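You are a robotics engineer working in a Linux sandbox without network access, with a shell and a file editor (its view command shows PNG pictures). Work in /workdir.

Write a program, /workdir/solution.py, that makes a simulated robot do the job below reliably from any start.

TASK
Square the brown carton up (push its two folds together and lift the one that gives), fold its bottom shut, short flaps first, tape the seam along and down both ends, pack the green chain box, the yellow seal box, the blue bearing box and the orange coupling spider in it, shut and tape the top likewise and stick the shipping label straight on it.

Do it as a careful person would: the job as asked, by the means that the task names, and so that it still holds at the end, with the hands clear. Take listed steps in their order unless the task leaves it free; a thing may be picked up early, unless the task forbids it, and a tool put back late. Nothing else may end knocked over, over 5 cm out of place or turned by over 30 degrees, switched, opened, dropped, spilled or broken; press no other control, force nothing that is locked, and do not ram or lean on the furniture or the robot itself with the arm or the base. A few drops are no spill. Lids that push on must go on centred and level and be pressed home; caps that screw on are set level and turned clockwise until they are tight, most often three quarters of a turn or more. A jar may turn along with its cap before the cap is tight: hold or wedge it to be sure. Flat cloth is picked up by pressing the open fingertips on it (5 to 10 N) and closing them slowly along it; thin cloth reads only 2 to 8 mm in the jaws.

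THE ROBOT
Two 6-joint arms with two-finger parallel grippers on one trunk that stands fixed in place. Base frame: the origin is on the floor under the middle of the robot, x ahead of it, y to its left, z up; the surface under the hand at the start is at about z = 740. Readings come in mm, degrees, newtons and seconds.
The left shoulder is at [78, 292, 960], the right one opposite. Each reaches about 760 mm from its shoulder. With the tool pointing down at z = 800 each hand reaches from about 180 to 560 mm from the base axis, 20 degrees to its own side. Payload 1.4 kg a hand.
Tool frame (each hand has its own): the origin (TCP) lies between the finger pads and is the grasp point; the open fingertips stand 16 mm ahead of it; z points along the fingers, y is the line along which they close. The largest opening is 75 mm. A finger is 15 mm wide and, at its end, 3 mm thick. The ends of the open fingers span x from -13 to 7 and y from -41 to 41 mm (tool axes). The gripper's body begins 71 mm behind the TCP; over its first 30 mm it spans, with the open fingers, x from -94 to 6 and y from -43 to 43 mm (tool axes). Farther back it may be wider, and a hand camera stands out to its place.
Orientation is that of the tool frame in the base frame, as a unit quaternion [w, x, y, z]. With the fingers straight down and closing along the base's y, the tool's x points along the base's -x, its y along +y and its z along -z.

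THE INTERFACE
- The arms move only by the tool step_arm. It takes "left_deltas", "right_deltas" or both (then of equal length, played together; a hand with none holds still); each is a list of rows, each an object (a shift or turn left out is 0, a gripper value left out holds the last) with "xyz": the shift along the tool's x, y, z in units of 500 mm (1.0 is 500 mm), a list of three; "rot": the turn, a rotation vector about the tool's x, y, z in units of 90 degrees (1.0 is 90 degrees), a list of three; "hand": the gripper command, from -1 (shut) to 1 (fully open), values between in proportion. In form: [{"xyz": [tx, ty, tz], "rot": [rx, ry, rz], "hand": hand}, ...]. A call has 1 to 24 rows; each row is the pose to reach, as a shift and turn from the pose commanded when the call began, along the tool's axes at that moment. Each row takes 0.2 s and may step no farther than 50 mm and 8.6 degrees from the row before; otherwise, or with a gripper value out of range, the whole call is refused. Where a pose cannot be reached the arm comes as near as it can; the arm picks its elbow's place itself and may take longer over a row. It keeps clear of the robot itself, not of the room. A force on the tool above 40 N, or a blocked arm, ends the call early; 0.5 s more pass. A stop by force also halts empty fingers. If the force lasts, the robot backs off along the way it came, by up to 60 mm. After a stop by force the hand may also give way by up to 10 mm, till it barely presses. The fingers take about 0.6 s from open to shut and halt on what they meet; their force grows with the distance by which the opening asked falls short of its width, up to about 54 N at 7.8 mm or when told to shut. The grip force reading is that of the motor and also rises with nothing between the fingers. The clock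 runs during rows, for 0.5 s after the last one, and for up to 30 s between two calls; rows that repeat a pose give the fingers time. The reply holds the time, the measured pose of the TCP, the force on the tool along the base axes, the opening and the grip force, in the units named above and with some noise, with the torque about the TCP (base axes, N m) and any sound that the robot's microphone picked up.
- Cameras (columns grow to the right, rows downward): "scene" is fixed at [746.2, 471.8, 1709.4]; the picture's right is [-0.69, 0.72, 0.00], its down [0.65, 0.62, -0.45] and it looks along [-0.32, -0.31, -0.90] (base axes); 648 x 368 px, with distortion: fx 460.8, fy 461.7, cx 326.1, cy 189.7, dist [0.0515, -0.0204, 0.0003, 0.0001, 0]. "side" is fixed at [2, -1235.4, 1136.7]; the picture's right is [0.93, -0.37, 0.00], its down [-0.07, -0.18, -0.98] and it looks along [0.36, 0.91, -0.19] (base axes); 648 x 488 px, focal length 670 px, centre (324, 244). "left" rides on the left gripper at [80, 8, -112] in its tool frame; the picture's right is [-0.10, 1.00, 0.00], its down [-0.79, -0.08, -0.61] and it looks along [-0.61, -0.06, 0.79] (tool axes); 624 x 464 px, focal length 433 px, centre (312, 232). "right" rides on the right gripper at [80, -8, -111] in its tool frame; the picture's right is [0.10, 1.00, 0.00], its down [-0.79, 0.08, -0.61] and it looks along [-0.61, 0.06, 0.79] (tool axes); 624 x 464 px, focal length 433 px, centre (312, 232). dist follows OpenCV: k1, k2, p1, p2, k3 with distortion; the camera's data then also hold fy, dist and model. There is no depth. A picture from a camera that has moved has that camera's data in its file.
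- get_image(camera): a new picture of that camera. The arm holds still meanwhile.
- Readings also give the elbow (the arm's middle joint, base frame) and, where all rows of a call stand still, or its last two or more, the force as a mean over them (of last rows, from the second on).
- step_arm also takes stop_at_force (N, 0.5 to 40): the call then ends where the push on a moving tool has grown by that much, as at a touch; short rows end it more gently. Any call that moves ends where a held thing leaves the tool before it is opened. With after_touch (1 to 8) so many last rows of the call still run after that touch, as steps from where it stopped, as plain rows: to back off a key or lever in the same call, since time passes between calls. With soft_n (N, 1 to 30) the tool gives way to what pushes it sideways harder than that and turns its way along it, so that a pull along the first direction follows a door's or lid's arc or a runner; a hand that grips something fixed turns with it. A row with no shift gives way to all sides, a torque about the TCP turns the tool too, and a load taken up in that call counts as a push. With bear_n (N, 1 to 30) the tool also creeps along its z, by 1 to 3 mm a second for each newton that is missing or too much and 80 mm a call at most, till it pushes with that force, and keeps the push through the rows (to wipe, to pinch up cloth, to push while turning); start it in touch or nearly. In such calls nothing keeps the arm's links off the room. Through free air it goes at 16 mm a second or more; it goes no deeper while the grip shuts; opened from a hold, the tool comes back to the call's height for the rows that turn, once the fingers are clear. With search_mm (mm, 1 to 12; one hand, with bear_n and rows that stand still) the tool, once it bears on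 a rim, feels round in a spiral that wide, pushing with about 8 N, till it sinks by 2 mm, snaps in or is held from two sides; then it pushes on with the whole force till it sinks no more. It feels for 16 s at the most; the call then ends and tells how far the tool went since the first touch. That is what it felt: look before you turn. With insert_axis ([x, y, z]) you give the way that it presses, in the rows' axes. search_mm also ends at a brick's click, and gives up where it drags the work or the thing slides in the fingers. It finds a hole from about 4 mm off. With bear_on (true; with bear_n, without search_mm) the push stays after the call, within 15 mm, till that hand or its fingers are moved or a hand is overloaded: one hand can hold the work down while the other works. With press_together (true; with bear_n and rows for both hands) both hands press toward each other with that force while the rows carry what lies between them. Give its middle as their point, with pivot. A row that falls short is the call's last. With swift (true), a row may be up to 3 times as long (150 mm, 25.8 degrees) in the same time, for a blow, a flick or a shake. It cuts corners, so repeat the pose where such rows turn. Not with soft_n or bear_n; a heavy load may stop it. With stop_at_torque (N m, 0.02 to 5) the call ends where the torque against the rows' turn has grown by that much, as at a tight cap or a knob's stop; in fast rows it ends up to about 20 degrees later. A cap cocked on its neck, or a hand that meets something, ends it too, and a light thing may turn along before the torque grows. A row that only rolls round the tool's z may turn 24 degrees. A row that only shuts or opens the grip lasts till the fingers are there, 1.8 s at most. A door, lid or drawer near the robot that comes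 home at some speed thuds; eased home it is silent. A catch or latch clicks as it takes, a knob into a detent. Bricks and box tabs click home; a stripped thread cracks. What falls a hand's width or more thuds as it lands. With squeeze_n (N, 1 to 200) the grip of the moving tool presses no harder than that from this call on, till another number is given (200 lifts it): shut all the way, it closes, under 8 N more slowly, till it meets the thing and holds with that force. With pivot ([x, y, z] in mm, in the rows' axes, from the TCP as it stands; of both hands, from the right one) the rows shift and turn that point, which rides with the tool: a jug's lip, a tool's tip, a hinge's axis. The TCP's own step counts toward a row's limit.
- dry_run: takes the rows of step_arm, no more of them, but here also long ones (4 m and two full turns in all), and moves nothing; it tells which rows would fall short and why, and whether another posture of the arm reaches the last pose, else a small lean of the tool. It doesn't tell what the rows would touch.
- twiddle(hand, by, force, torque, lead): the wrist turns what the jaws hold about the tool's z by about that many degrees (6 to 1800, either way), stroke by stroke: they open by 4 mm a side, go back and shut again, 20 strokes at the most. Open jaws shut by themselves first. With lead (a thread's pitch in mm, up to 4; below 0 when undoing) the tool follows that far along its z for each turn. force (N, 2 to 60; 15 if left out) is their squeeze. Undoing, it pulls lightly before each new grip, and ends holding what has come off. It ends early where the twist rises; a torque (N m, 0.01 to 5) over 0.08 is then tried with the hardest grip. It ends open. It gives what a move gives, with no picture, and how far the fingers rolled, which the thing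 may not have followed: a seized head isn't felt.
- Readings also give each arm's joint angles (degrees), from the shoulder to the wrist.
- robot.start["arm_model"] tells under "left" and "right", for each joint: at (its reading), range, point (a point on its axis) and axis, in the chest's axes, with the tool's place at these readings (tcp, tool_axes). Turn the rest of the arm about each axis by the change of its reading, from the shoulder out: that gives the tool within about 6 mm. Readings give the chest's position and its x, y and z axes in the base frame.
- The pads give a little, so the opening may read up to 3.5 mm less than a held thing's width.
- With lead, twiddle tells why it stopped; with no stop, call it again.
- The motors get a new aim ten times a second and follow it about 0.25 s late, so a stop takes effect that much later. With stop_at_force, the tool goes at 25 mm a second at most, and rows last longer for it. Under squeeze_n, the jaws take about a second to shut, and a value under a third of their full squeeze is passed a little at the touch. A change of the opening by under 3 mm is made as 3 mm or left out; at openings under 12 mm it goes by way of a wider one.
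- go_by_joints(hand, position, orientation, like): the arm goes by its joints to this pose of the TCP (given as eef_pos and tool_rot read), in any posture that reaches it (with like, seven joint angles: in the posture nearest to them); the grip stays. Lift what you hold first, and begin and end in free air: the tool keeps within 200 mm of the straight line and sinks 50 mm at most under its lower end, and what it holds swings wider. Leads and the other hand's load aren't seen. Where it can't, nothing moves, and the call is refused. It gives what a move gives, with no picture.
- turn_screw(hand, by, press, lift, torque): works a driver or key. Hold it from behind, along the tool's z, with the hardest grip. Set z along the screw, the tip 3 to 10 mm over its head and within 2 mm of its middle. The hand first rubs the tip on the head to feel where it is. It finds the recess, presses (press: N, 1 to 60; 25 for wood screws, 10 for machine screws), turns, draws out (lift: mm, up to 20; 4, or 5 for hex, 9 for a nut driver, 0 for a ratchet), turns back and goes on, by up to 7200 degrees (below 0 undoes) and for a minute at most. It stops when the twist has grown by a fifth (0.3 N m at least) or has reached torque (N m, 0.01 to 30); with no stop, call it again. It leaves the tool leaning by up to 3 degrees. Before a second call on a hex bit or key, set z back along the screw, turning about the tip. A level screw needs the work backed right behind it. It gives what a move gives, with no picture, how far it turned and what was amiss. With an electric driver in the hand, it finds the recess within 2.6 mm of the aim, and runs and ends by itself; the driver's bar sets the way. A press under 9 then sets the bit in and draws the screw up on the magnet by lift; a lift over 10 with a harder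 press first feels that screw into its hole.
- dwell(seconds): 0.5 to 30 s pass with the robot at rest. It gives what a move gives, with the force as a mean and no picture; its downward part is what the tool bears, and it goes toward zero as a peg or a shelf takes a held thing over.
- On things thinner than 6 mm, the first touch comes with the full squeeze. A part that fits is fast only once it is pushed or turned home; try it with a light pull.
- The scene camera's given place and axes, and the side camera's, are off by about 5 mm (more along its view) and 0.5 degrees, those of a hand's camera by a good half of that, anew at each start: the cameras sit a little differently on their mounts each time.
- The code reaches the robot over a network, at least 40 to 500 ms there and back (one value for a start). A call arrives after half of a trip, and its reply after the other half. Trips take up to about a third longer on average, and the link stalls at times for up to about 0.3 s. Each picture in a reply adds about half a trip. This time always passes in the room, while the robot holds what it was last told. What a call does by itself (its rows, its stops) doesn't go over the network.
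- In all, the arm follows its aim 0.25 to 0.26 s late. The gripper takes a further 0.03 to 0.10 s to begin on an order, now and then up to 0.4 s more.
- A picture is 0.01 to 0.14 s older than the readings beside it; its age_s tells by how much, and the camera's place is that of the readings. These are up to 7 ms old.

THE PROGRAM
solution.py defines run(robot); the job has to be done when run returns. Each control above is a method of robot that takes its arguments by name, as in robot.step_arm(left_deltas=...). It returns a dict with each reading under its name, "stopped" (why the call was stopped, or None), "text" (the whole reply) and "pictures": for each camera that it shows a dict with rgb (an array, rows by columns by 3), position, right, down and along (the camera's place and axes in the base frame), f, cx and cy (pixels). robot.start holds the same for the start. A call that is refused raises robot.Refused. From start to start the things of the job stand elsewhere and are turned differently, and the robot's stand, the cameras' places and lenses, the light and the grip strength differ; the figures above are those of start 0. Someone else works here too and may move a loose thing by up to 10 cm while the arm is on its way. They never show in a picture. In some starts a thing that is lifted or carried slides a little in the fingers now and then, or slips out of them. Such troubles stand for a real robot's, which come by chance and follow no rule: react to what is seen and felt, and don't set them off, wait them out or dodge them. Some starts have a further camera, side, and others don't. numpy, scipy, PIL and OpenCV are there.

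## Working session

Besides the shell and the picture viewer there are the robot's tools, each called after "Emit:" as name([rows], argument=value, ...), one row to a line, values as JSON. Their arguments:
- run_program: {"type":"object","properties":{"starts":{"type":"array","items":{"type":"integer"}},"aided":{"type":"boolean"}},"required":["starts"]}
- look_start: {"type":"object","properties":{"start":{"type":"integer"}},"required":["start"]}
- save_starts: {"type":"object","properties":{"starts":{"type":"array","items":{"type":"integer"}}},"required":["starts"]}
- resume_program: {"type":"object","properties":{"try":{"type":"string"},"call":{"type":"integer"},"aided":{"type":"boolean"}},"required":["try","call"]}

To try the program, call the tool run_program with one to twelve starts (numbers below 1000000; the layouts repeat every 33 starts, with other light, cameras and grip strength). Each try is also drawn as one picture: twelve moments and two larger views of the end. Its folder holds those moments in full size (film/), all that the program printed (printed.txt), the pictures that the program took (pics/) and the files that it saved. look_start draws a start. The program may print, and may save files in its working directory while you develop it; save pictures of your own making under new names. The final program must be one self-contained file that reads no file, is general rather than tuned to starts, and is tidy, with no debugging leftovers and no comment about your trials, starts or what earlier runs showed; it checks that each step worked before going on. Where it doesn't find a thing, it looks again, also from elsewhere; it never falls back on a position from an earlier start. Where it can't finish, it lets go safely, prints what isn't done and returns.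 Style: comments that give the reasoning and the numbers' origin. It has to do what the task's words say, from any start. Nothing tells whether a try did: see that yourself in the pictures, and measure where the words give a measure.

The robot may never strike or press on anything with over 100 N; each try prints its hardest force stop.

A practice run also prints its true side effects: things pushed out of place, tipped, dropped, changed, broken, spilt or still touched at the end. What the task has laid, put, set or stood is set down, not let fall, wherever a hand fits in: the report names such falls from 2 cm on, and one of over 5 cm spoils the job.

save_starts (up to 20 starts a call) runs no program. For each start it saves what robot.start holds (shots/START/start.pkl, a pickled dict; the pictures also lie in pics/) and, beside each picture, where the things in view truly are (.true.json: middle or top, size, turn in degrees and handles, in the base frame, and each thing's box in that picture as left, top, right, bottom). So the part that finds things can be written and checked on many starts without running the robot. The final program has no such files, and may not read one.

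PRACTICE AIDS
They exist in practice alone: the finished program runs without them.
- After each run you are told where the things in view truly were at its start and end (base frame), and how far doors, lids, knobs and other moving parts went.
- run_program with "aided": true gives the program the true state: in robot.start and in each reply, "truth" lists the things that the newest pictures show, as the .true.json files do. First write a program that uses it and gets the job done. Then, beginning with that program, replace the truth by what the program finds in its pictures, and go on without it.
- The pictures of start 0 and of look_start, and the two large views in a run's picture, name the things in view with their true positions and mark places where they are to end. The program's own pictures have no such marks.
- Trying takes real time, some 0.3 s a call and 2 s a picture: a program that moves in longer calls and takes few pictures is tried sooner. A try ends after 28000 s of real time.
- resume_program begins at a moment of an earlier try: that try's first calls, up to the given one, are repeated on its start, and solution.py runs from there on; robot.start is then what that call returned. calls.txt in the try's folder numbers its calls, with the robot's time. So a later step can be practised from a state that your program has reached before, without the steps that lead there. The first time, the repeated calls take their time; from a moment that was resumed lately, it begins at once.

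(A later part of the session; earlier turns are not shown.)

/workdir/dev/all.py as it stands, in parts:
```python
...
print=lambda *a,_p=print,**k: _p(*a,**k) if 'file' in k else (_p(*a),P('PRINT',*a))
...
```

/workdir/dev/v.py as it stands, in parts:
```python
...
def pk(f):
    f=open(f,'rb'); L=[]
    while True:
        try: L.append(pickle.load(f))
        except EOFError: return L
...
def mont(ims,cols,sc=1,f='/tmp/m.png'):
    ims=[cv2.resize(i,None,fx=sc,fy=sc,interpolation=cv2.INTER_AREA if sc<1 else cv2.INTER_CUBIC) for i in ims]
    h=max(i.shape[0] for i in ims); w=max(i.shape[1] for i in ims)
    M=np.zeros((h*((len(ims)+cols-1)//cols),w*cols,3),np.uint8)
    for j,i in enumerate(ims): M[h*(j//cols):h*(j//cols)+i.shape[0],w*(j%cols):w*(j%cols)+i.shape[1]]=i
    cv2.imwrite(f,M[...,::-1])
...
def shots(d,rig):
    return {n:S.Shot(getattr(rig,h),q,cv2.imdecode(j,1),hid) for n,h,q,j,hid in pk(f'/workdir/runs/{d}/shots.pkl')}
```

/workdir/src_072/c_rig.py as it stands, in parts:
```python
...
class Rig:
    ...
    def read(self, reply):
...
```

View /tmp/m.png

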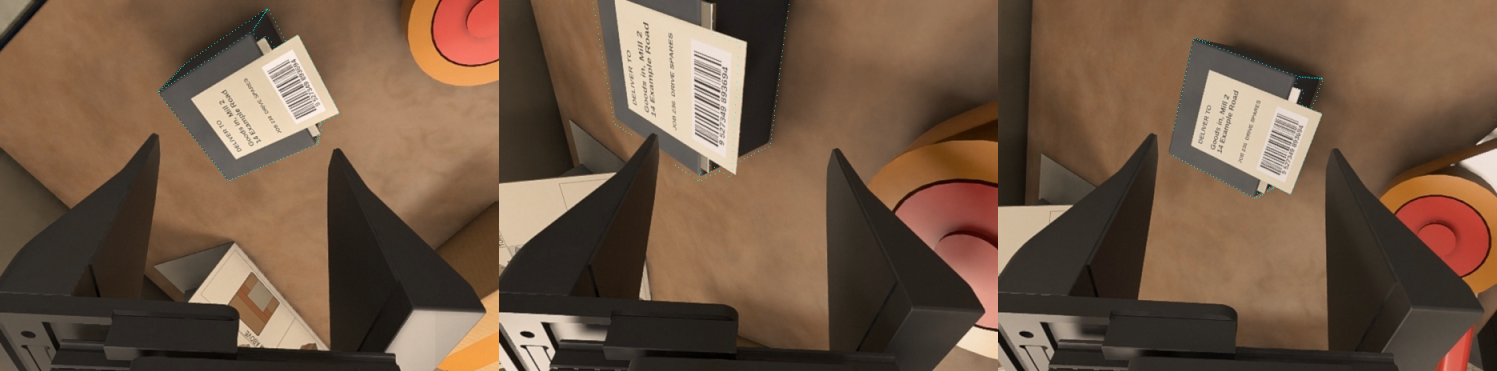

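```bash
cd /workdir && cat src/g_handle.py
```

```text
# -------------------------------------------------------- moving loose things

class Grasp:
    """The tool's pose in the axes of the thing that it holds."""

    def __init__(self, p, R):
        self.p, self.R = p, R

    def aim(self, origin, axes, opening=None):
        return Aim(origin + axes @ self.p, axes @ self.R, opening)


def good_grasps(thing, leans=range(-45, 26, 5), rolls=(0, -10, 10), ahead=0):
    """Grasps across a good, with the fingertips 12 mm under its top and `ahead` of its middle."""
    def grasp(towards, R):
        return Grasp(Z * (GOODS[thing.name][3] - 12) + heading(towards) * ahead - R @ FINGERTIP + R @ X * 2, R)

    return [grasp(towards, tool(towards, lean, roll)) for roll in rolls for lean in leans
            for towards in range(0, 360, thing.kind.period)]


def carrying_grasps():
    """Grasps of the gun's handle, as near to its weight as the roll allows, with the camera toward either end."""
    return [Grasp(vec(-88 + min(lean, 0) * 0.8, HANDLE_Y, HANDLE_HEIGHT - 2), tool(towards, lean * cos(towards)))
            for lean in (15, 25, 35, 45, 0, -15, -30) for towards in (180, 0)]


# With the camera toward the roller, the wrist can follow the whole stroke of the tape.
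TAPING_GRASP = Grasp(vec(-85, HANDLE_Y, HANDLE_HEIGHT - 2), tool(0, 15))


def gape(thing):
    return min(75, thing.kind.width + 26)


def ease(rig, arm, thing, poses, grasp):
    """For many poses of a thing: the room (degrees of joint travel or mm, at most 14) that the hand has to take
    it there with this grasp."""
    axes = turn(Z * poses[:, 2:])
    p = np.column_stack([poses[:, :2], np.full(len(poses), TABLE)]) + axes @ grasp.p
    q, spare = arm.ik(np.stack([p, p + 60 * Z]), np.stack([axes @ grasp.R] * 2))
    room = np.minimum(spare.min(0), 14)
    fair = room > 0
    if fair.any():
        gap = rig.clearance(arm, q[:, fair], gape(thing), [thing], REST, low=True).min(0)
        room[fair] = np.minimum(room[fair], gap + 6)
    return room


def usable(rig, arm, thing, grasps):
    """Those grasps that can be made where the thing lies, the easiest and most upright first."""
    rooms = [ease(rig, arm, thing, thing.pose[None], grasp)[0] for grasp in grasps]
    ranks = [room - 4 * grasp.R[2, 2] - 25 * abs(grasp.R[2, 1]) for room, grasp in zip(rooms, grasps)]
    return [grasps[k] for k in np.argsort(ranks)[::-1] if rooms[k] > 1]


def free_poses(rig, thing, keep_off, side):
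    """Poses on one side of the bench in which a thing lies safely, clear of the others and of these boxes."""
    bench = rig.bench
    poses = np.stack(np.meshgrid(np.arange(bench.front + 40, 740, 15), side * np.arange(60, 700, 15),
                                 np.arange(-180, 180, 10 if thing.kind.period == 360 else 15)), -1).reshape(-1, 3)
    poses = poses[bench.bears(poses, 65)]
    outline = np.concatenate([patch(vec(x, y, 10), (length / 2, width / 2), 0, 6)
                              for x, y, length, width, _ in thing.kind.bulk])
    for box, gap in [(box, 14) for box in rig.boxes([thing])] + [(box, 0) for box in keep_off] + [(PLATE, 80)]:
        near = box.distance(np.insert(poses[:, :2], 2, TABLE + 10, 1)) < norm(outline).max() + gap
        points = outline @ np.swapaxes(turn(Z * poses[near, 2:]), 1, 2) + np.insert(poses[near, :2], 2, TABLE, 1)[:, None]
        near[near] = box.distance(points).min(1) < gap
        poses = poses[~near]
    return poses


def plan_move(rig, arm, thing, grasps, keep_off, later):
    """A grasp, and a free pose at which the thing can be set down with it and be taken with one of `later`."""
    poses = free_poses(rig, thing, keep_off, arm.side)
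    poses = poses[np.argsort(norm(poses[:, :2] - thing.pose[:2]))]
    best = (4, None, None)
    for batch in np.array_split(poses, len(poses) // 600 + 1) if len(poses) else ():
        again = np.max([ease(rig, arm, thing, batch, grasp) for grasp in later], 0)
        batch, again = batch[again > 4], again[again > 4]
        for grasp in grasps[:8] if len(batch) else ():
            room = np.minimum(again, ease(rig, arm, thing, batch, grasp))
            if room.max() > best[0] + 1:
                best = room.max(), grasp, batch[room.argmax()]
        if best[0] > 11:
            break
    return best[1:]


def hover(rig, arm, points, R):
    """A picture of points from nearly the posture in which the hand will work there: the arm errs as it will then."""
    for distance in vec(1, 0.85) * (170 + 0.7 * norm(np.ptp(points, axis=0))):
        # Seen 24 degrees off the fingers' line, they are in the upper half of the picture.
        aim = Aim(points.mean(0) - R @ (vec(80, 0, -112) + distance * vec(-sin(24), 0, cos(24))), R, 75)
        spare, gap = rig.room({arm: [aim]})
        if spare > 4 and gap > 15:
            rig.go(arm, aim)
            return snap(rig, arm)
    return look(rig, arm, points, (240, 360), 60)


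def has_its_colour(thing, shot):
    """False if the shot shows another colour at the thing's place: it may have been moved while the hand came."""
    (x, y, *_, top), colour = thing.kind.parts[0], glossy(thing.kind.marks[0][0])
    pixels = project(shot.camera, patch(thing.point(x + 25 * (x < 0), y, top), (14, 5), thing.pose[2]))[0]
    pixels = pixels[lookup(shot.clear, pixels)]
    return len(pixels) < 8 or colour(*shot.sample(shot.hues, pixels[None])[0].T).mean() > 0.25


def line_up(thing, shot, across):
    """Refine a thing's pose in a picture from just above the grasp, most of all `across`, where the fingers close.
    False if it is not there."""
    before, shifts = thing.pose.copy(), np.arange(-20, 21)[:, None] * unit(across * (1, 1, 0))
    thing.pose += shifts[contrast([shot], thing, shifts, 4.0)[0].argmax()]
    if fit([shot], thing, [(thing.pose, vec(3, 3, 2)), (shot.wobble, RANGING)], (10, 6, 4, 3), 3.0) < 0.4:
        thing.pose[:], shot.wobble[:] = before, 0
    return has_its_colour(thing, shot)


def pick(rig, arm, thing, grasp):
    """Take a thing and lift it. False if it is not where it was, or was missed."""
    before = thing.pose.copy()
    if not sight(rig, thing, hover(rig, arm, thing.points(), thing.axes @ grasp.R)):
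        find(rig, arm, thing)
        return False
    thing.pose[2] = before[2] + wrap(thing.pose[2] - before[2], thing.kind.period)
    if norm(thing.pose - before) > 25 or ease(rig, arm, thing, thing.pose[None], grasp)[0] < 0:
        return False
    rig.go(arm, grasp.aim(thing.point(z=70), thing.axes, 75))
    if not line_up(thing, snap(rig, arm), arm.pose[1][:, 1]):
        return False
    above, near, at = (grasp.aim(thing.point(z=z), thing.axes, gape(thing)) for z in (60, 26, 0))
    rig.move({arm: above}, 15, hold=1)
    rig.move({arm: near}, 15)
    rig.settle({arm: near}, 2.0, 2)
    if rig.move({arm: at}, 8) and norm(arm.pose[0] - at.p) < 8:
        rig.grip(arm, 0, squeeze_n=thing.kind.squeeze)
        if abs(arm.opening - thing.kind.width) < 7:
            balls = np.concatenate([patch(box.middle, box.half - box.half[2] / 2, thing.pose[2], 3) for box in thing.boxes()])
            radii = np.repeat([box.half[2] * 1.2 for box in thing.boxes()], 9)
            arm.held, arm.grasp, arm.load = thing, grasp, np.column_stack([(balls - at.p) @ at.R, radii])
            thing.home = thing.pose.copy() if thing.home is None else thing.home
            rig.shift({arm: 60 * Z}, 15)
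            return True
    rig.grip(arm, gape(thing), squeeze_n=200)
    rig.shift({arm: 60 * Z}, 15)
    return False


def put(rig, arm, pose):
    """Set the held thing down at a pose on the bench and lift the hand off it."""
    thing, grasp, origin, axes = arm.held, arm.grasp, vec(*pose[:2], TABLE), turn(Z * pose[2])
    rig.go(arm, grasp.aim(origin + 60 * Z, axes))
    near = grasp.aim(origin + 14 * Z, axes)
    if not rig.move({arm: near}, 10) and norm(arm.tip - near.tip) > 12:
        raise Trouble(f'something is in the way of the {thing.name}')
    thing.pose[:] = pose
    rig.settle({arm: near}, 2.5, 2)
    rig.move({arm: grasp.aim(origin - 2 * Z, axes)}, 5, hold=1)
    rig.release(arm)
    rig.grip(arm, gape(thing), squeeze_n=200)
    rig.shift({arm: 65 * Z}, 12)


def draw_near(rig, arm, thing, grasps):
    """Drag a thing that no grasp reaches to where one does, with the shut fingertips pressed on its top."""
    find(rig, arm, thing)
    top = thing.point(z=max(part[-1] for part in thing.kind.parts))
    drags = vec(*(heading(angle) * length for length in (40, 70, 110) for angle in range(0, 360, 20)))
    gaps = np.min([box.distance(thing.points() - Z * 10 + drags[:, None, None] * vec(0, 0.3, 0.6, 1)[:, None, None])
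                   for box in rig.boxes([thing])], (0, 3))
    drags = drags[(gaps.min(1) >= np.minimum(gaps[:, 0] - 1, 8)) & rig.bench.bears(top + drags, 60)]
    rooms = np.max([ease(rig, arm, thing, thing.pose + drags, grasp) for grasp in grasps], 0)
    home = bearing(arm.base - top)
    tools = [tool(home + off, -lean, roll) for off, lean, roll in (
        (0, 15, 0), (0, 30, 0), (0, 40, 0), (0, 48, 0), (70, 20, 55), (-70, 20, -55), (70, 20, 65), (-70, 20, -65))]
    for drag in drags[np.argsort(-rooms, kind='stable')[:12]]:
        for R in tools:
            # The soft wrist trails by some 10 mm while it drags.
            end = top + drag + unit(drag) * 10
            way = [at_tip(top + Z * 30, R, 0), at_tip(top, R, 0, -8 * Z), at_tip(end, R, 0, -8 * Z),
                   at_tip(top + drag, R, 0), at_tip(top + drag + Z * 50, R, 0)]
            if min(rig.room({arm: way}, [thing])) > 3:
                thing.home = thing.pose.copy() if thing.home is None else thing.home
                rig.go(arm, way[0])
                rig.settle({arm: way[0]}, 2.5, 2)
                rig.move({arm: way[1:]}, 10)
                thing.pose += drag
                return find(rig, arm, thing)
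    raise Trouble(f'the {thing.name} is out of reach')


def set_aside(rig, arm, thing, grasps, keep_off, *wishes):
    """Move a thing to a free place from which it can be taken again; each wish is a list of grasps for that."""
    for _ in range(6):
        try:
            fit_ones = usable(rig, arm, thing, grasps)
            if not fit_ones:
                draw_near(rig, arm, thing, grasps[:60])
                continue
            grasp, pose = next((plan for plan in (plan_move(rig, arm, thing, fit_ones, keep_off, later)
                                                  for later in wishes) if plan[0]), (None, None))
            if grasp is None:
                break
            if pick(rig, arm, thing, grasp):
                return put(rig, arm, pose)
        except Slipped:
            recover(rig, arm, thing)
    raise Trouble(f'the {thing.name} could not be moved aside')


def recover(rig, arm, thing):
    """Find a thing that has just left the fingers. They stay shut till they are clear of it."""
    rig.shift({arm: 60 * Z})
    find(rig, arm, thing)


def in_the_way(thing, boxes):
    return min(box.distance(thing.points() - 5 * Z).min() for box in boxes) < 0
```

```bash
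cd /workdir && cat src/l_tape.py; grep -n -B8 -A14 "slipped" runs/073_start46/log.txt | cut -c1-220
```

```text
# -------------------------------------------------------------------- taping

DOWN = 50.0     # how far the tape goes down the end walls; the card shows about 45 mm


class InHand:
    """The gun as it sits in a hand: `slip` holds how far the grasp is shifted and turned, in the gun's axes."""

    def __init__(self, arm, planned):
        self.arm, self.planned, self.slip = arm, planned, np.zeros(6)
        self.beside = []

    @property
    def grasp(self):
        return Grasp(self.planned.p + self.slip[:3], turn(self.slip[3:]) @ self.planned.R)

    def point(self, local):
        (p, R), grasp = self.arm.pose, self.grasp
        return p + R @ grasp.R.T @ (local - grasp.p)

    def blocks(self):
        axes = self.arm.pose[1] @ self.grasp.R.T
        return self.beside + [(self.point(middle - Z * TABLE), axes @ own, half)
                              for middle, own, half in Thing('tape gun').blocks()]

    def measure(self, rig, carton, sides):
        """Measure it against the carton, with both in the other hand's pictures: the tape sticks only within about
        10 mm of the seam, and the two arms together err as much. False if it is not made out."""
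        gun = [self.point(vec(x, y, 29)) for x, y in ((108, -60), (100, -40), (55, -30), (0, -55), (0, 55))]
        points = np.vstack([gun * 2, patch(carton.middle + Z * HINGE[LONG], (LONG / 2, SHORT / 2), carton.lengthwise(0), 3)])
        shots = []
        for side in sides:
            shots.append(look(rig, rig.other(self.arm), points, (330, 440), 32, side, unlike=shots))
        cameras = [(shot.wobble, 4 * WOBBLE) for shot in shots] + [(carton.flaps, upper_flaps(carton, 3, 0))]
        fit(shots, carton, cameras, (24, 16, 10, 6, 4))
        self.beside = []
        for k, span in ((4, 30), (0, 24), (1, 14), (4, 30)):
            sweep(shots, self, self.slip, k, np.arange(-span, span + 1, 2.0))
        slip = [(self.slip, vec(8, 8, 8, 0.7, 4, 1.5))]
        share = fit(shots, self, slip, (12, 8, 5, 3), 5.0)
        self.beside = carton.blocks()
        return min(share, fit(shots, self, slip + cameras[:-1], (4, 3, 3), 5.0)) > 0.42


def round_the_spot(rig):
    """What the standing carton and the fingers at it need of the bench."""
    return [Box(rig.bench.spot, (170, 190, 100))]


def take_gun(rig, gun):
    for _ in range(5):
        try:
            if not usable(rig, rig.right, gun, [TAPING_GRASP]):
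                set_aside(rig, rig.right, gun, carrying_grasps(), round_the_spot(rig), [TAPING_GRASP])
            if pick(rig, rig.right, gun, TAPING_GRASP):
                return InHand(rig.right, TAPING_GRASP)
        except Slipped:
            recover(rig, rig.right, gun)
    raise Trouble('the tape gun could not be picked up')


def park_gun(rig, gun):
    _, pose = plan_move(rig, rig.right, gun, [TAPING_GRASP], round_the_spot(rig), carrying_grasps()[:8:2])
    put(rig, rig.right, gun.pose.copy() if pose is None else pose)


class Stroke:
    """The gun's way over the carton. Places are those of the roller's axis: `u` along the seam from its middle,
    `z` above the carton's top. The gun leans toward where it goes; `push` acts that way and `press` downward."""

    END = LONG / 2 + BOARD + ROLLER_RADIUS

    def __init__(self, rig, carton, held):
        self.rig, self.carton, self.held = rig, carton, held
        self.seam = carton.lengthwise(SEAM)
        self.along, self.top = heading(self.seam), carton.middle + Z * (HINGE[LONG] + BOARD)

    def aim(self, u, z, lean, push=0, press=0):
        axes = frame(np.cross(Z, self.along), x=-Z * cos(lean) - self.along * sin(lean))
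        force = self.along * push - Z * press
        # The pads let the roller give way by 1.7 mm a newton, which the readings do not show.
        roller = self.top + self.along * u + Z * z + axes[:, 1] * 1.7 * (force @ axes[:, 1])
        aim = self.held.grasp.aim(roller - axes @ ROLLER, axes)
        aim.pushes = [(roller, force), (roller - axes @ (ROLLER + (20, 10, -29)), Z * GUN_WEIGHT)]
        return aim

    def roll(self, *stages, step=5, steer=0.6):
        """Go through the stages and trim out the roller's error across its push (sideways by the share `steer`).
        Returns how far it has gone beyond the last one along the push."""
        arm = self.rig.right
        if not self.rig.move({arm: [self.aim(*stage) for stage in stages]}, step, hold=1):
            raise Trouble('the tape gun was stopped')
        roller, force = self.aim(*stages[-1]).pushes[0]
        error, way = roller - self.held.point(ROLLER), force / max(norm(force), 0.01)
        aside = heading(self.seam - 90)
        self.rig.correct(arm, np.clip(0.6 * (error - way * (error @ way)) + (steer - 0.6) * aside * (error @ aside), -5, 5))
        return -error @ way

    def hold(self, u, aside, tools, opening, touch):
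        """Press the flaps down with the left hand at a point of the top, from the height at which it will `touch`
        them; their springs take about 15 N. Returns its aim there."""
        rig, arm = self.rig, self.rig.left
        point = self.top + self.along * u + heading(self.seam - 90) * aside
        ways = best_ways(rig, self.carton, [
            {arm: [at_tip(point + Z * up, tool(self.seam, -pitch, roll), opening, -Z * force)
                   for up, force in ((touch + 45, 0), (touch + 22, 0), (touch, 0), (touch * 0.7, 6), (0, 17))]}
            for pitch, roll in tools])
        rig.go(arm, ways[arm][0])
        rig.move(part(ways, 1), 12)
        rig.settle(part(ways, 1), 2.0, 2)
        rig.move(part(ways, 2, 5), 7, hold=2)
        # A carton that stands on its flaps sways with the hand, and is led back.
        sway = np.clip(point - arm.tip, -10, 10) * (1, 1, 0) * (self.carton.axes[2, 2] > 0)
        rig.correct(arm, sway + Z * np.clip((arm.force[2] - 20) / 3, -3, 5))
        rig.move(part(ways, 4), 4, hold=1)
        return ways[arm][4]

    def let_go(self, hold):
        """Take the left hand off, away from the gun that leans over it."""
        tip = hold.pushes[0][0]
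        self.rig.move({self.rig.left: [at_tip(tip + self.along * u + Z * up, hold.R) for u, up in ((4, 10), (35, 24), (60, 55))]}, 10)

    def asides(self):
        """Go on as before, then to either side of that, then as before again; each time with fresh ears."""
        for shift in (0, -8, 16, -8):
            self.top = self.top + heading(self.seam - 90) * shift
            self.rig.heard.clear()
            yield

    def up_the_wall(self):
        radius = ROLLER_RADIUS
        self.roll((-self.END - 25, -DOWN, 12), step=12)
        # The wall is up to 10 mm from where it is reckoned. The tape is heard ripping off the roll once it sticks;
        # a roller that is held back by 5 mm without that sound stands beside the middle.
        for _ in self.asides():
            self.roll((-self.END - 14, -DOWN, 12))
            for u in vec(-3, 1, 5, 9, 13, 17) - self.END:
                if self.roll((u, -DOWN, 12, 3.5)) < -5 or self.rig.hears('rip'):
                    break
            if self.rig.hears('rip'):
                break
        u += 2
        self.roll((u, -DOWN / 2, 12, 3.5), step=4)
        # The roller would leap over the edge and leave a gap, so it is lifted over it and set down just behind it.
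        edge = u + radius + np.clip(self.roll((u, -4, 12, 3.5), step=4) / 2, -6, 6)
        self.roll((u, 4, 12, 1.5), (u - 4, radius + 6, 12), (edge + 8, radius + 8, 12), step=4)
        for _ in range(4):
            self.top -= Z * self.roll((edge + 8, radius, 12, 0, 3.5), step=3, steer=0.2) / 2
            if (self.held.point(ROLLER) - self.top) @ self.along < edge + 11:
                break

    def along_the_top(self, *places):
        for u, lean in places:
            self.top -= Z * self.roll((u, ROLLER_RADIUS, lean, 0, 4))

    def down_the_wall(self):
        for u in np.arange(-20, 20, 4) + self.END:
            if self.roll((u, ROLLER_RADIUS, 48, 0, 4), step=4, steer=0.1) > 9:
                break
        else:
            raise Trouble('the roller does not find the edge')
        # Pushed at the wall, the leaning gun rides up by some 10 mm, and must not get back on the edge.
        for _ in self.asides():
            u = self.END - 3
            self.roll((u + 5, -18, 48), step=4)
            for z, push in ((-18, 2.5), (-20, 3.5), (-DOWN * 0.7, 3.5), (-DOWN, 3.5)):
                u -= self.roll((u, z, 48, -push), step=4)
            if self.rig.hears('rip'):
                break
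        return u

    def cut(self, u):
        """Tip the gun toward the wall till its blade, 25 mm ahead of the roller, parts the tape."""
        for lean in range(44, 19, -4):
            self.rig.heard.clear()
            self.roll((u - ROLLER_RADIUS + max(ROLLER_RADIUS, 25 * cos(lean) - 11 * sin(lean)), -DOWN, lean, -2))
            if self.rig.hears('snap'):
                break
        self.roll((self.END + 30, -30, 30))
        self.roll((self.END + 40, 60, 25), step=15)

    def run(self):
        """One strip, from the far wall to the near one. The left hand holds both flaps shut till the tape does,
        and then keeps the carton from sliding."""
        rig, ready = self.rig, (-self.END - 25, 40, 12)
        rig.go(rig.right, self.aim(-self.END - 40, 50, 12))
        self.roll(ready)
        self.roll(ready)
        for sides in ((5, -35), (-10, -50)):
            if self.held.measure(rig, self.carton, self.seam + vec(*sides)):
                break
            self.held.slip[:] = 0
        # The fingers, 62 mm apart, meet the sloping flaps 44 mm from their hinges.
        slope = 90 - self.carton.flaps[upper_flaps(self.carton, 1, 0) > 0].mean()
        hold = self.hold(80, 0, [(35, 0), (45, 0), (25, 0)], 62, min(44 * sin(slope) / cos(slope), 48))
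        # Standing on its flaps, the carton yields to that hand by some 4 mm.
        self.top -= heading(self.seam - 90) * 4 * (self.carton.axes[2, 2] > 0)
        self.up_the_wall()
        self.along_the_top((-75, 14), (-48, 14))
        self.let_go(hold)
        hold = self.hold(-10, 58, [(pitch, roll) for pitch in (25, 35, 15) for roll in (24, 32)], 0, 0)
        self.along_the_top((-20, 15), (10, 22), (38, 32), (65, 41), (88, 48))
        self.cut(self.down_the_wall())
        self.let_go(hold)


def shows_tape(rig, arm, carton, points, out):
    """Whether the strip covers these points of the face that looks `out`. It is redder and yellower than the card
    beside it by 0.7 to 1.6, but gloss can hide that from one side."""
    across, shots = heading(carton.lengthwise(SEAM) + 90), []
    while len(points) and len(shots) < 4:
        # The strip is 48 mm wide, and the seam's own crack shows through its middle.
        places = points[:, None] + across * vec(-16, -12, -8, 8, 12, 16, -50, -42, -34, 34, 42, 50)[:, None]
        shot = look(rig, arm, np.vstack([*places[:, [6, 11]], carton.middle + Z * 50]), (260, 400),
                    50 if out is Z else 15, facing=out, unlike=shots)
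        fit([shot], carton, [(shot.wobble, 3 * WOBBLE)], (10, 6, 4))
        pixels = project(shot.camera, places.reshape(-1, 3))[0].reshape(len(points), -1, 2)
        warmth = shot.sample(shot.tones, pixels)[..., 1:].sum(-1)
        taped = (np.median(warmth[:, :6], 1) - np.median(warmth[:, 6:], 1) > 0.3) & lookup(shot.clear, pixels).all(1)
        points, shots = points[~taped], shots + [shot]
    return not len(points)


def bare_stretches(rig, carton):
    """Those of the seam and the end walls under it that lack tape."""
    along, top = heading(carton.lengthwise(SEAM)), carton.middle + Z * (HINGE[LONG] + BOARD)
    stretches = {'seam': (rig.left, Z, top + np.linspace(-96, 96, 25)[:, None] * along)}
    for name, arm, out in (('near end', rig.left, along), ('far end', rig.right, -along)):
        stretches[name] = arm, out, top + out * (LONG / 2 + BOARD) - np.linspace(12, 36, 5)[:, None] * Z
    return [name for name, (arm, out, points) in stretches.items() if not shows_tape(rig, arm, carton, points, out)]


def tape_seam(rig, carton):
    gun, longs = rig.gun, upper_flaps(carton, 1, 0) > 0
    for _ in range(3):
        rig.go(rig.left, REST)
        held = take_gun(rig, gun)
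        Stroke(rig, carton, held).run()
        park_gun(rig, gun)
        carton.flaps[longs] = 90
        watch(rig, carton)
        bare = bare_stretches(rig, carton)
        if not bare:
            break
        if 'seam' in bare:
            watch(rig, carton, flaps=12 * longs)
    if carton.flaps[longs].max() < 80:
        raise Trouble('the tape does not hold the flaps')
    carton.flaps[upper_flaps(carton, 1, 1) > 0] = 90
    rig.doubts += [f'tape on the {stretch} at the {"bottom" if carton.axes[2, 2] > 0 else "top"}' for stretch in bare]
112-MARK k15 622 t=1268 real=2467
113-## 15 tape the top seam
114-   sight 625 tape g True 0.57 [ 616.3 -436.1  -79.8] 
115-   line_up True 0.92 [-2.5  2.7 -0.1]
116-   pick 634 tape g True g22
117- ! 635 main/attempt/tape_seam/srun/go stopped in row 1 (right hand): the held thing left the tool; the comma {'stopped in row 1 (right hand)': 'the held thing left the tool; the commanded pose is now the measured one
118-   stroke 635
119-         
120:PRINT Trying again: the tape gun slipped out of the fingers.
121- ! 638 main/attempt/withdraw/shift  {'right hand out of reach, approached as f': 'row 11 (row 11: joint 4 at its end (1 is at the shoulder); short by 9.0 mm and 0.0 d
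122-   watch 665 0.82 [434.9  18.7 158.1] op[86.9] [ 90  90  90  90  50  92  51 108] | 
123-   sight 668 tape g True 0.53 [ 600.5 -422.5  -80.7] 
124-   line_up True 0.86 [-0.1 -1.6 -0.4]
125-   pick 675 tape g True g22
126-   measure 683 True 0.70 [-7.2 -8.3 -0.3 -2.4  0.7  0.7]
127-   stroke 723 -134/0/-52 -120/1/-50* -120/2/-26** -115/1/-4 -101/-4/17 -89/-11/0 -96/-6/0 -99/-3/-1* -81/1/0* -52/2/0* -19/1/0*
128-          12/0/0** 38/0/1** 69/-2/3* 92/-1/2** 104/0/3 117/-8/-14 119/0/-23 112/-1/-21* 111/0/-23 111/0/-39 111/0/-51 112/1/-52 112/2/-52S 147/1/-32 159/0/54
129-   put 731 [ 340. -255.   50.]
130-   watch 735 0.66 [435.5  18.5 158.2] op[86.9] [ 90  90  90  90  90  92  90 108] | 
131-   bare_stretches 749 ['near end']
132-   sight 752 tape g True 0.57 [ 344.8 -247.    49.8] 
133-   line_up True 0.87 [ 2.5 -1.2  0.2]
134-   pick 760 tape g True g22
```

```bash
cd /workdir && sed -n 135,150p runs/073_start46/log.txt | cut -c1-220; grep -n -B6 -A10 "near end" runs/073_start47/log.txt | cut -c1-220; grep -n -B5 -A8 "slipped" runs/073_start50/log.txt | cut -c1-200; cat > /tmp/a.py <<'E'
import sys; sys.path.insert(0,'dev')
from v import *
ims=[]
for d,a,b in (('073_start46',736,749),('073_start47',349,362)):
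    for n,h,q,j,hid in pk(f'runs/{d}/shots.pkl'):
        if a<=n<=b:
            im=cv2.imdecode(j,1); cv2.putText(im,f'{d[-2:]} {n} {h}',(5,25),0,0.8,(0,255,255),2); ims.append(im)
mont(ims,4,0.6); print(len(ims))
E
python3 /tmp/a.py
```

```text
   measure 769 True 0.64 [-3.3 -3.1 -2.1 -2.3  2.5 -1. ]
   stroke 807 -133/0/-51 -119/1/-51* -119/0/-27** -115/2/-3 -101/-2/18 -88/-11/1 -96/-6/0 -99/-3/0* -81/2/0* -55/2/0* -18/0/0*
          10/2/1** 41/-1/2** 68/-2/3* 91/-2/3** 103/0/3 117/-9/-15 120/0/-22 112/0/-22 111/0/-23* 111/0/-35* 111/0/-51* 112/2/-53 113/2/-51S 147/0/-34 158/2/57
   put 816 [ 340. -255.   50.]
   watch 820 0.65 [435.2  19.4 158.6] op[86.9] [ 90  90  90  90  90  92  90 108] | 
   bare_stretches 827 []
MARK k16 828 t=1712 real=3584
## 16 turn the carton for the label
   watch 839 0.70 [431.3  19.8 179.9] op[86.9] [90 90 90 90 90 90 90 90] | 
   watch 850 0.70 [430.3  15.9 204.1] op[86.9] [90 90 90 90 90 90 90 90] | 
   watch 862 0.69 [432.1  16.7 217.4] op[86.9] [90 90 90 90 90 90 90 90] | 
MARK k17 863 t=1773 real=3699
## 17 stick the label on
   sight 866 label  True 0.58 [ 434.2 -448.9  -32.3] 
   sight 869 label  True 0.49 [ 432.7 -445.8  -32. ] 
   pinched 883 None 0.71 [-4.  -8.6  1.  48. ] 
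51-   pick 293 tape g True g22
52-   measure 302 True 0.63 [-8.2 -5.9  3.8 -1.7  2.4 -0.7]
53-   stroke 338 -134/-4/-50 -125/-3/-50* -124/-3/-24** -115/0/-2 -103/-5/18 -91/-13/0 -95/-10/0 -100/-5/0* -84/0/0* -52/-2/0* -19/-2/0*
54-          10/-3/0* 40/-4/1** 68/-6/2** 91/-7/3* 116/-15/-19 121/-5/-24 106/-7/-16 104/0/-23* 104/-1/-36 104/-2/-52 105/-3/-53 106/-2/-52S 146/-2/-30 158/-3/56
55-   put 346 [ 375. -345.  -70.]
56-   watch 350 0.65 [428.9  16.6  68.7] op[89.6] [90 87 90 86 -1  0  1  1] | 
57:   bare_stretches 362 ['near end']
58-   sight 365 tape g True 0.38 [ 378.2 -342.4  -68.7] 
59-   line_up True 0.84 [ 0.1 -1.4 -0.2]
60-   pick 372 tape g True g22
61-   measure 380 True 0.59 [-4.7 -4.9  5.8 -0.9  2.   1.3]
62-   stroke 417 -134/-3/-49 -118/-4/-51* -118/-4/-27* -111/0/-1* -98/-6/16 -91/-9/3* -94/-7/2 -99/-4/3 -81/-2/2* -52/-2/2* -19/-3/2*
63-          11/-1/2** 40/-6/1** 67/-6/1* 89/-7/1** 116/-11/-15 122/-4/-25 114/-4/-22 112/-4/-22* 113/-4/-37* 112/-5/-54 113/-1/-54 114/-1/-53S 149/-2/-35 160/-2/56
64-   put 425 [ 375. -345.  -70.]
65-   watch 429 0.69 [431.   17.2  68.4] op[89.6] [90 87 90 86 -1  0  1  1] | 
66-   bare_stretches 437 []
67-MARK k9 438 t=913 real=1831
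133-   put 797 [ 535. -240.  -30.]
134-   sight 799 tape g True 0.67 [ 542.7 -243.3  -30.8] 
135-   sight 801 tape g True 0.56 [ 542.9 -243.4  -31. ] 
136-   line_up True 0.90 [ 0.2 -0.8 -0.4]
137- ! 809 main/attempt/put_gun_back/pick/shift stopped in row 4 (right hand): the held thing left the tool; the comma {'stopped in row 4 (right hand)': 'the held thing left the tool; the commanded po
138:PRINT Trying again: the tape gun slipped out of the fingers.
139-   watch 838 0.73 [436.6  18.1 213.9] op[87.4] [90 90 90 90 90 90 90 90] | 
140-   sight 841 tape g True 0.79 [ 547.8 -244.7  -31.9] 
141-   sight 843 tape g True 0.58 [ 547.1 -243.9  -32.4] 
142-   line_up True 0.79 [-0.6 -1.6  0.9]
143-   pick 851 tape g True g22
144-   put 857 [ 531.8 -233.5   -3. ]
145-   sight 859 tape g True 0.51 [ 540.3 -230.5   -3.6] 
146-MARK k19 860 t=1770 real=3645
14
```

View /tmp/m.png

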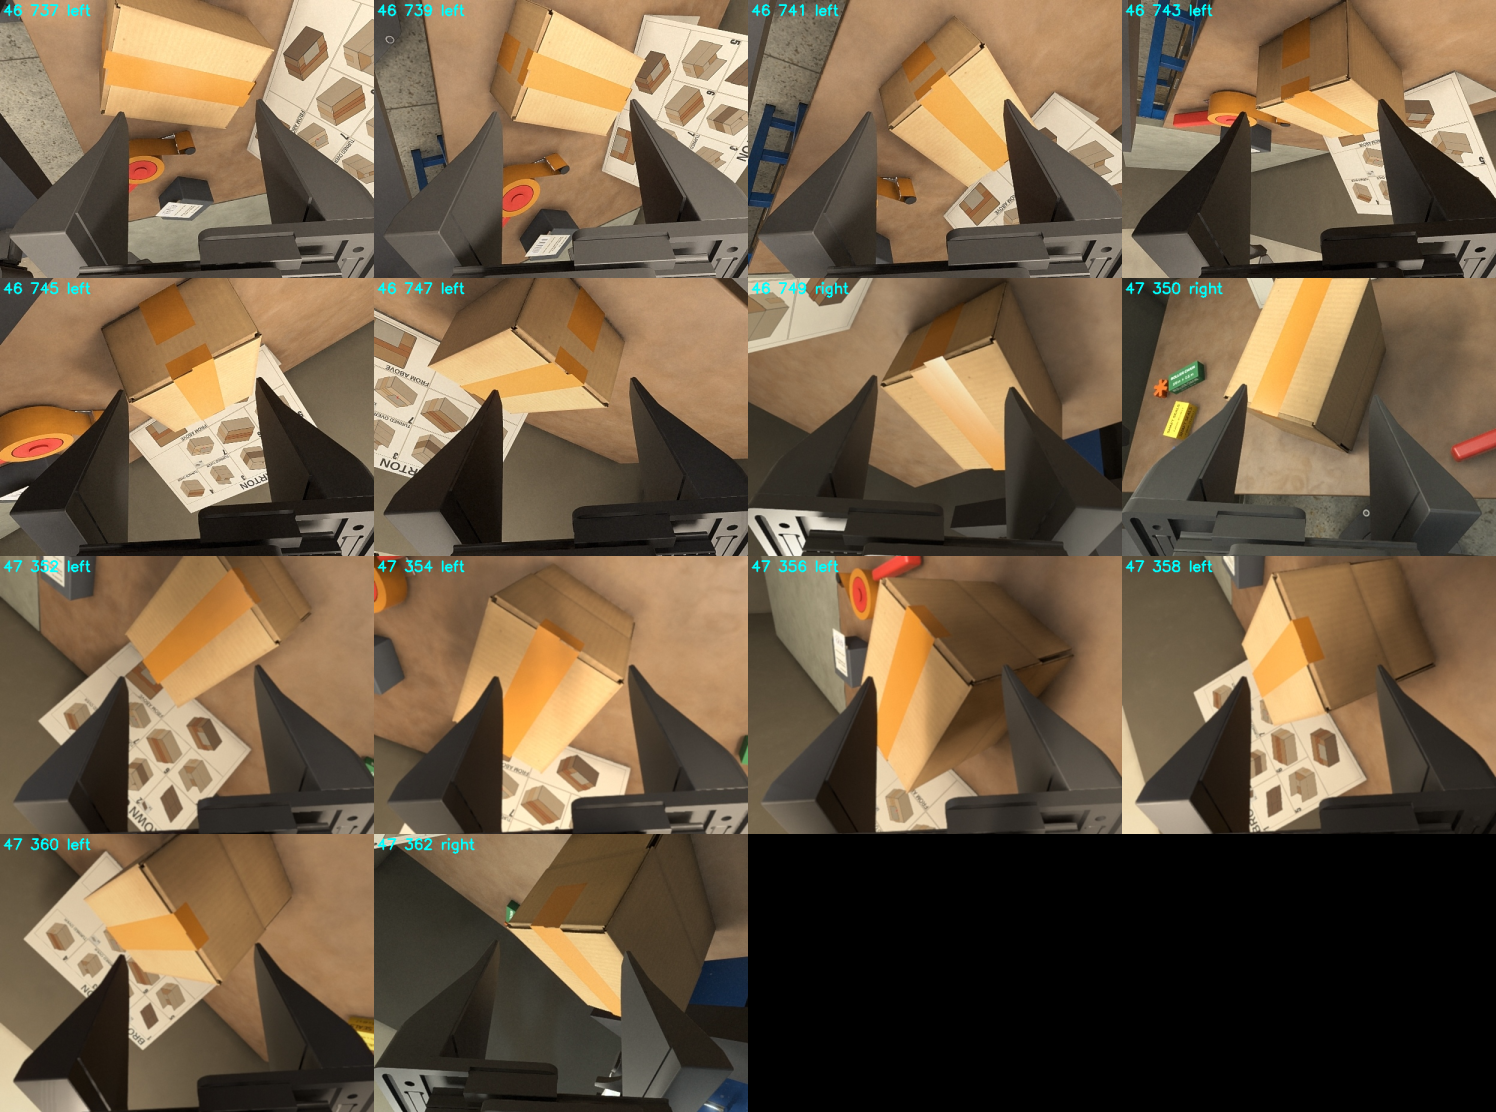

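```bash
cd /workdir && cat > /tmp/a.py <<'E'
import glob,re,collections
C=collections.Counter(); D=collections.Counter()
for f in sorted(glob.glob('runs/07[123]_*/log.txt')):
    L=open(f).read().split('\n')
    for i,l in enumerate(L):
        if l.startswith('   stroke') and len(l.split())>5:
            w=l.split()[2:]+L[i+1].split()
            st=[(list(map(int,re.findall(r'-?\d+',x))),x.count('*')) for x in w]
            near=sum(n for (u,v,z),n in st if u>95 and z<-8); far=sum(n for (u,v,z),n in st if u<-108); top=sum(n for _,n in st)-near-far
            b=next((x for x in L[i:] if 'bare_str' in x),'? ? ?').split(None,2)[2]
            C[near,b]+=1; D[far,top]+=1
print(sorted(C.items())); print(sorted(D.items()))
E
python3 /tmp/a.py; cat src/c_rig.py
```

```text
[((1, "['near end']"), 2), ((1, '[]'), 1), ((2, '[]'), 5), ((3, '[]'), 44), ((4, '[]'), 1)]
[((2, 11), 2), ((3, 9), 1), ((3, 10), 8), ((3, 11), 35), ((4, 10), 6), ((4, 11), 1)]

# -------------------------------------------------------------------- motion

REST = vec(-10, -30, 75, 80, 90, 0)     # a posture high up and out of the other arm's way
# Detours keep off the joints' ends, and off the stretched elbow, where straight steps of the tool go astray.
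FREE_RANGE = RANGE + vec((8, -8), (8, -8), (28, -10), (8, -8), (8, -8), (8, -8))
# The robot's own stand, and the wall to the left of the bench, as the side camera shows them.
PLATE, MAST, WALL = Box((0, 0, 790), (143, 480, 80)), Box((-60, 0, 1200), (55, 55, 400)), Box((400, 830, 1000), (900, 100, 900))


class Aim:
    """Where a hand is to be, its opening, and the forces that it is to exert there as (point, force)."""

    def __init__(self, p, R, opening=None, pushes=()):
        self.p, self.R, self.opening, self.pushes = p, R, opening, list(pushes)
        self.tip = p + R @ FINGERTIP


def at_tip(tip, R, opening=None, force=None):
    return Aim(tip - R @ FINGERTIP, R, opening, [] if force is None else [(tip, force)])


def tool(towards, lean=0.0, roll=0.0):
    """Tool axes with the fingers down and the camera on the side `towards`. A lean swings the fingertips to that
    side, and a roll swings them to its left."""
    return turn(Z * towards) @ turn(Y * -lean) @ vec(X, -Y, -Z) @ turn(X * roll)


class Rig:
    """Both arms: their readings, straight moves, and planned moves that keep clear of things."""

    def __init__(self, robot):
        self.robot = robot
        self.left, self.right = self.arms = Arm('left'), Arm('right')
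        self.fixtures = [PLATE, MAST, WALL]
        self.bench = self.carton = self.gun = self.feeder = None
        self.things, self.heard, self.doubts = [], [], []
        self.random = np.random.default_rng(0)
        self.read(robot.start)
        for arm in self.arms:
            arm.aim = arm.read_pose

    def other(self, arm):
        return self.right if arm is self.left else self.left

    def read(self, reply):
        self.reply = reply
        for arm in self.arms:
            arm.reading = vec(*reply[arm.name + '_joint angles'])[JOINTS]
            w, x, y, z = reply[arm.name + '_tool_rot']
            arm.read_pose = vec(*reply[arm.name + '_eef_pos']), Rotation.from_quat([x, y, z, w]).as_matrix()
            arm.force = vec(*reply[arm.name + '_force'])
            arm.opening = reply[arm.name + '_grip_width']
        if reply.get('heard'):
            self.heard.append(str(reply['heard']))
        return reply

    def hears(self, sound):
        return any(sound in heard for heard in self.heard)

    def anchor(self, arm):
        """Rows count from the commanded pose. A stop sets that to a measured one, which is then known only to
        within the arm's sag; a move by joints to where the hand is makes it exact again."""
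        p, R = arm.read_pose
        x, y, z, w = Rotation.from_matrix(R).as_quat()
        try:
            self.read(self.robot.go_by_joints(hand=arm.name, position=p.tolist(), orientation=[w, x, y, z],
                                              like=np.insert(arm.reading, 2, 0).tolist()))
            arm.aim, arm.adrift = (p, R), False
        except self.robot.Refused:
            pass

    def command(self, arm, aim):
        """The pose to ask for, so that the soft arm truly gets to the aim and pushes as told."""
        q, spare = arm.ik(aim.p, aim.R)
        if spare < -12:
            raise Trouble(f'the {arm.name} hand cannot reach {np.round(aim.p)}')
        give = sum((arm.give(q, point, force) for point, force in aim.pushes), np.zeros(6))
        return arm.chain(np.clip(q + give + arm.trim - arm.offset, RANGE[:, 0] + 1, RANGE[:, 1] - 1)) + (aim.opening,)

    def move(self, aims, step=25.0, hold=0, **options):
        """Straight moves through each hand's aims, in step with each other. True if nothing stopped them."""
        aims = {arm: way if isinstance(way, list) else [way] for arm, way in aims.items()}
        return self.play({arm: [self.command(arm, aim) for aim in way] for arm, way in aims.items()},
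                         step, hold, **options)

    def play(self, poses, step=25.0, hold=0, **options):
        """Cut commanded poses into rows of `step` mm at most (8 degrees per 40 mm) and send them."""
        rows, last = {arm: [] for arm in poses}, {arm: arm.aim for arm in poses}
        for stage in zip(*poses.values()):
            legs = {arm: (*last[arm], p - last[arm][0], rotvec(last[arm][1].T @ R), opening)
                    for arm, (p, R, opening) in zip(poses, stage)}
            count = max(1, *(math.ceil(max(norm(leg[2]) / step, norm(leg[3]) / min(8, step / 2)))
                             for leg in legs.values()))
            for arm, (p, R, shift, spin, opening) in legs.items():
                rows[arm] += [(p + shift * k / count, R @ turn(spin * k / count), opening)
                              for k in range(1, count + 1)]
                last[arm] = rows[arm][-1][:2]
        for way in rows.values():
            way += way[-1:] * hold
        for first in range(0, len(next(iter(rows.values()))), 24):
            deltas = {}
            for arm, way in rows.items():
                p0, R0 = arm.aim
                deltas[arm.name + '_deltas'] = [
                    {'xyz': ((p - p0) @ R0 / 500).tolist(), 'rot': (rotvec(R0.T @ R) / 90).tolist(),
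                     **({} if opening is None else {'hand': float(np.clip(opening / 37.5 - 1, -1, 1))})}
                    for p, R, opening in way[first:first + 24]]
                arm.aim = way[first:first + 24][-1][:2]
            idle = {arm: arm.read_pose for arm in self.arms if arm not in rows}
            reply = self.read(self.robot.step_arm(**deltas, **options))
            short = any('out of reach' in key for key in reply)
            # A stop makes both hands' measured poses the commanded ones; a row that falls short ends the call.
            for arm in self.arms if reply['stopped'] else rows if short else ():
                arm.aim, arm.adrift = idle.get(arm, arm.read_pose), True
            for arm in self.arms:
                if arm.held and arm.opening < arm.held.kind.width - 12:
                    arm.held.pose[:2] = arm.balls(arm.q)[0][-len(arm.load):, :2].mean(0)
                    raise Slipped(f'the {self.release(arm).name} slipped out of the fingers')
            if reply['stopped'] or short:
                return False
        return True

    def settle(self, aims, within=1.2, tries=4):
        """Trim out what gravity and the joints' friction leave between free hands and their aims."""
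        for _ in range(tries):
            off = [arm for arm, aim in aims.items() if norm(aim.tip - arm.tip) > within and arm.force[2] < 12]
            if not off:
                break
            for arm in off:
                arm.trim = np.clip(arm.trim + 0.9 * (arm.ik(aims[arm].p, aims[arm].R)[0] - arm.q), -4, 4)
            self.move({arm: aims[arm] for arm in off}, hold=1)

    def correct(self, arm, error):
        """Trim a hand's later moves by this shift."""
        p, R = arm.pose
        arm.trim = arm.trim + arm.ik(p + error, R)[0] - arm.ik(p, R)[0]

    def release(self, arm):
        thing, arm.held, arm.load = arm.held, None, np.zeros((0, 4))
        return thing

    def grip(self, arm, opening, **options):
        return self.play({arm: [(*arm.aim, opening)]}, hold=3, **options)

    def shift(self, shifts, step=25.0, **options):
        """Move hands by so much from where they are commanded."""
        return self.play({arm: [(arm.aim[0] + d, arm.aim[1], None)] for arm, d in shifts.items()}, step, **options)

    def relax(self, *arms):
        """Take the push out of hands that press on something, leaving them where they are."""
        self.play({arm: [(*arm.read_pose, None)] for arm in arms}, step=15)

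    def wait(self, seconds):
        self.read(self.robot.dwell(seconds=seconds))

    def boxes(self, ignore=()):
        ignore = [*ignore, self.left.held, self.right.held]
        return self.fixtures + [box for thing in self.things if thing not in ignore for box in thing.boxes()]

    def room(self, ways, ignore=()):
        """Over all the hands' aims: the least joint travel to spare, and the least gap to what is not to be touched."""
        postures = {arm: arm.ik(vec(*(aim.p for aim in way)), vec(*(aim.R for aim in way))) for arm, way in ways.items()}
        spare = min(spare.min() for _, spare in postures.values())
        if spare < -12:
            return spare, spare
        return spare, min(self.clearance(arm, postures[arm][0], max(aim.opening or 0 for aim in way), ignore,
                                         postures.get(self.other(arm), [REST])[0], low=True).min()
                          for arm, way in ways.items())

    def clearance(self, arm, q, opening=None, ignore=(), partner=None, low=False):
        """Least gap between the arm in postures q and the table, the things, the fixtures and the other arm.
        With `low`, the fingers and their load are meant to be at the table."""
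        centres, radii = arm.balls(q, opening)
        gap = (centres[..., 2] - TABLE - radii)[..., HAND_BODY if low else slice(None)].min(-1)
        for box in self.boxes(ignore):
            gap = np.minimum(gap, (box.distance(centres[..., 2:, :]) - radii[2:]).min(-1))
        other = self.other(arm)
        theirs, their_radii = other.balls(other.q if partner is None else partner)
        squared = ((centres ** 2).sum(-1)[..., None] + (theirs ** 2).sum(-1)[..., None, :]
                   - 2 * centres @ np.swapaxes(theirs, -1, -2))
        # The robot itself keeps its hands 20 mm from its plate and its links 50 from the other arm.
        gap = np.minimum(gap, (PLATE.distance(centres[..., HAND_BODY, :]) - radii[HAND_BODY] - 20).min(-1))
        wider = np.maximum(*np.ix_(*(50 * (np.arange(len(sizes)) < 10) for sizes in (radii, their_radii))))
        gap = np.minimum(gap, (np.sqrt(np.maximum(squared, 0)) - radii[:, None] - their_radii - wider).min((-1, -2)))
        own = norm(centres[..., 12:, None, :] - centres[..., None, :4, :]) - radii[12:, None] - radii[:4]
        return np.minimum(gap, own.min((-1, -2)))

    def route(self, arm, goal, opening, margin=25.0):
        """Corners of a way through joint space; the margin shrinks toward ends that have less."""
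        start = arm.q
        ends = self.clearance(arm, np.array([start, goal]), opening)
        t = np.linspace(0, 1, 14)[:, None]

        def free(corners):
            q = corners[:, :-1, None] + t * np.diff(corners, axis=1)[:, :, None]
            q = q.reshape(len(corners), -1, 6)
            p = arm.fk(q)[0]
            need = np.minimum(margin, np.minimum(ends[0] - 3 + 0.15 * norm(p - p[:, :1]),
                                                 ends[1] - 3 + 0.15 * norm(p - p[:, -1:])))
            return (self.clearance(arm, q, opening) >= need).all(1)

        def best_near(way, spread):
            corners = np.repeat(way, 150 // len(way), 0)
            noise = self.random.normal(0, spread, (150, 1, 6)) + self.random.normal(0, spread / 2, corners[:, 2:].shape)
            corners[:, 1:-1] = np.clip(corners[:, 1:-1] + noise, *FREE_RANGE.T)
            good = corners[free(corners)]
            # What is carried is kept low, where a slip does it no harm.
            cost = np.abs(np.diff(good, axis=1)).max(-1).sum(-1) + bool(arm.held) * arm.fk(good)[0][..., 2].max(-1)
            return good[cost.argmin()] if len(good) else None

        if free(np.linspace(start, goal, 3)[None])[0]:
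            return [goal]
        for spread, count in ((10, 1), (8, 2), (20, 1), (15, 2), (30, 1), (25, 2), (40, 2), (25, 3), (40, 3)):
            straight = np.linspace(start, goal, count + 2)
            way = best_near(straight[None], spread)
            if way is not None:
                for _ in range(2 * bool(arm.held)):
                    shorter = best_near(np.linspace(way, straight, 6), 3)
                    way = way if shorter is None else shorter
                return list(way[1:])
        return None

    def go(self, arm, goal, opening=None):
        """Bring a hand through free air to an aim or a posture."""
        if arm.tip[2] < TABLE + 25:
            self.shift({arm: 50 * Z}, 12)
        arm.trim, step = np.zeros(6), 30 if len(arm.load) else 42
        if isinstance(goal, Aim):
            opening, final = goal.opening, self.command(arm, goal)
            goal = arm.ik(goal.p, goal.R)[0]
        else:
            final = arm.chain(goal - arm.offset) + (opening,)
        for _ in range(3):
            if arm.adrift:
                self.anchor(arm)
            corners = self.route(arm, goal, max(arm.opening, opening or 0))
            if corners is None:
                raise Trouble(f'no free way for the {arm.name} arm')
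            poses, q = [], arm.q
            for corner in corners:
                p, R = arm.fk(np.linspace(q, corner, 20))
                length = max(norm(np.diff(p, axis=0)).sum() / step,
                             norm(rotvec(np.swapaxes(R[:-1], 1, 2) @ R[1:])).sum() * 6 / step)
                for posture in np.linspace(q, corner, math.ceil(length * 1.1) + 1)[1:]:
                    poses.append(arm.chain(posture - arm.offset) + (opening,))
                q = corner
            if self.play({arm: poses[:-1] + [final]}, step=48, hold=1):
                return
        raise Trouble(f'the {arm.name} arm was stopped on its way')
```

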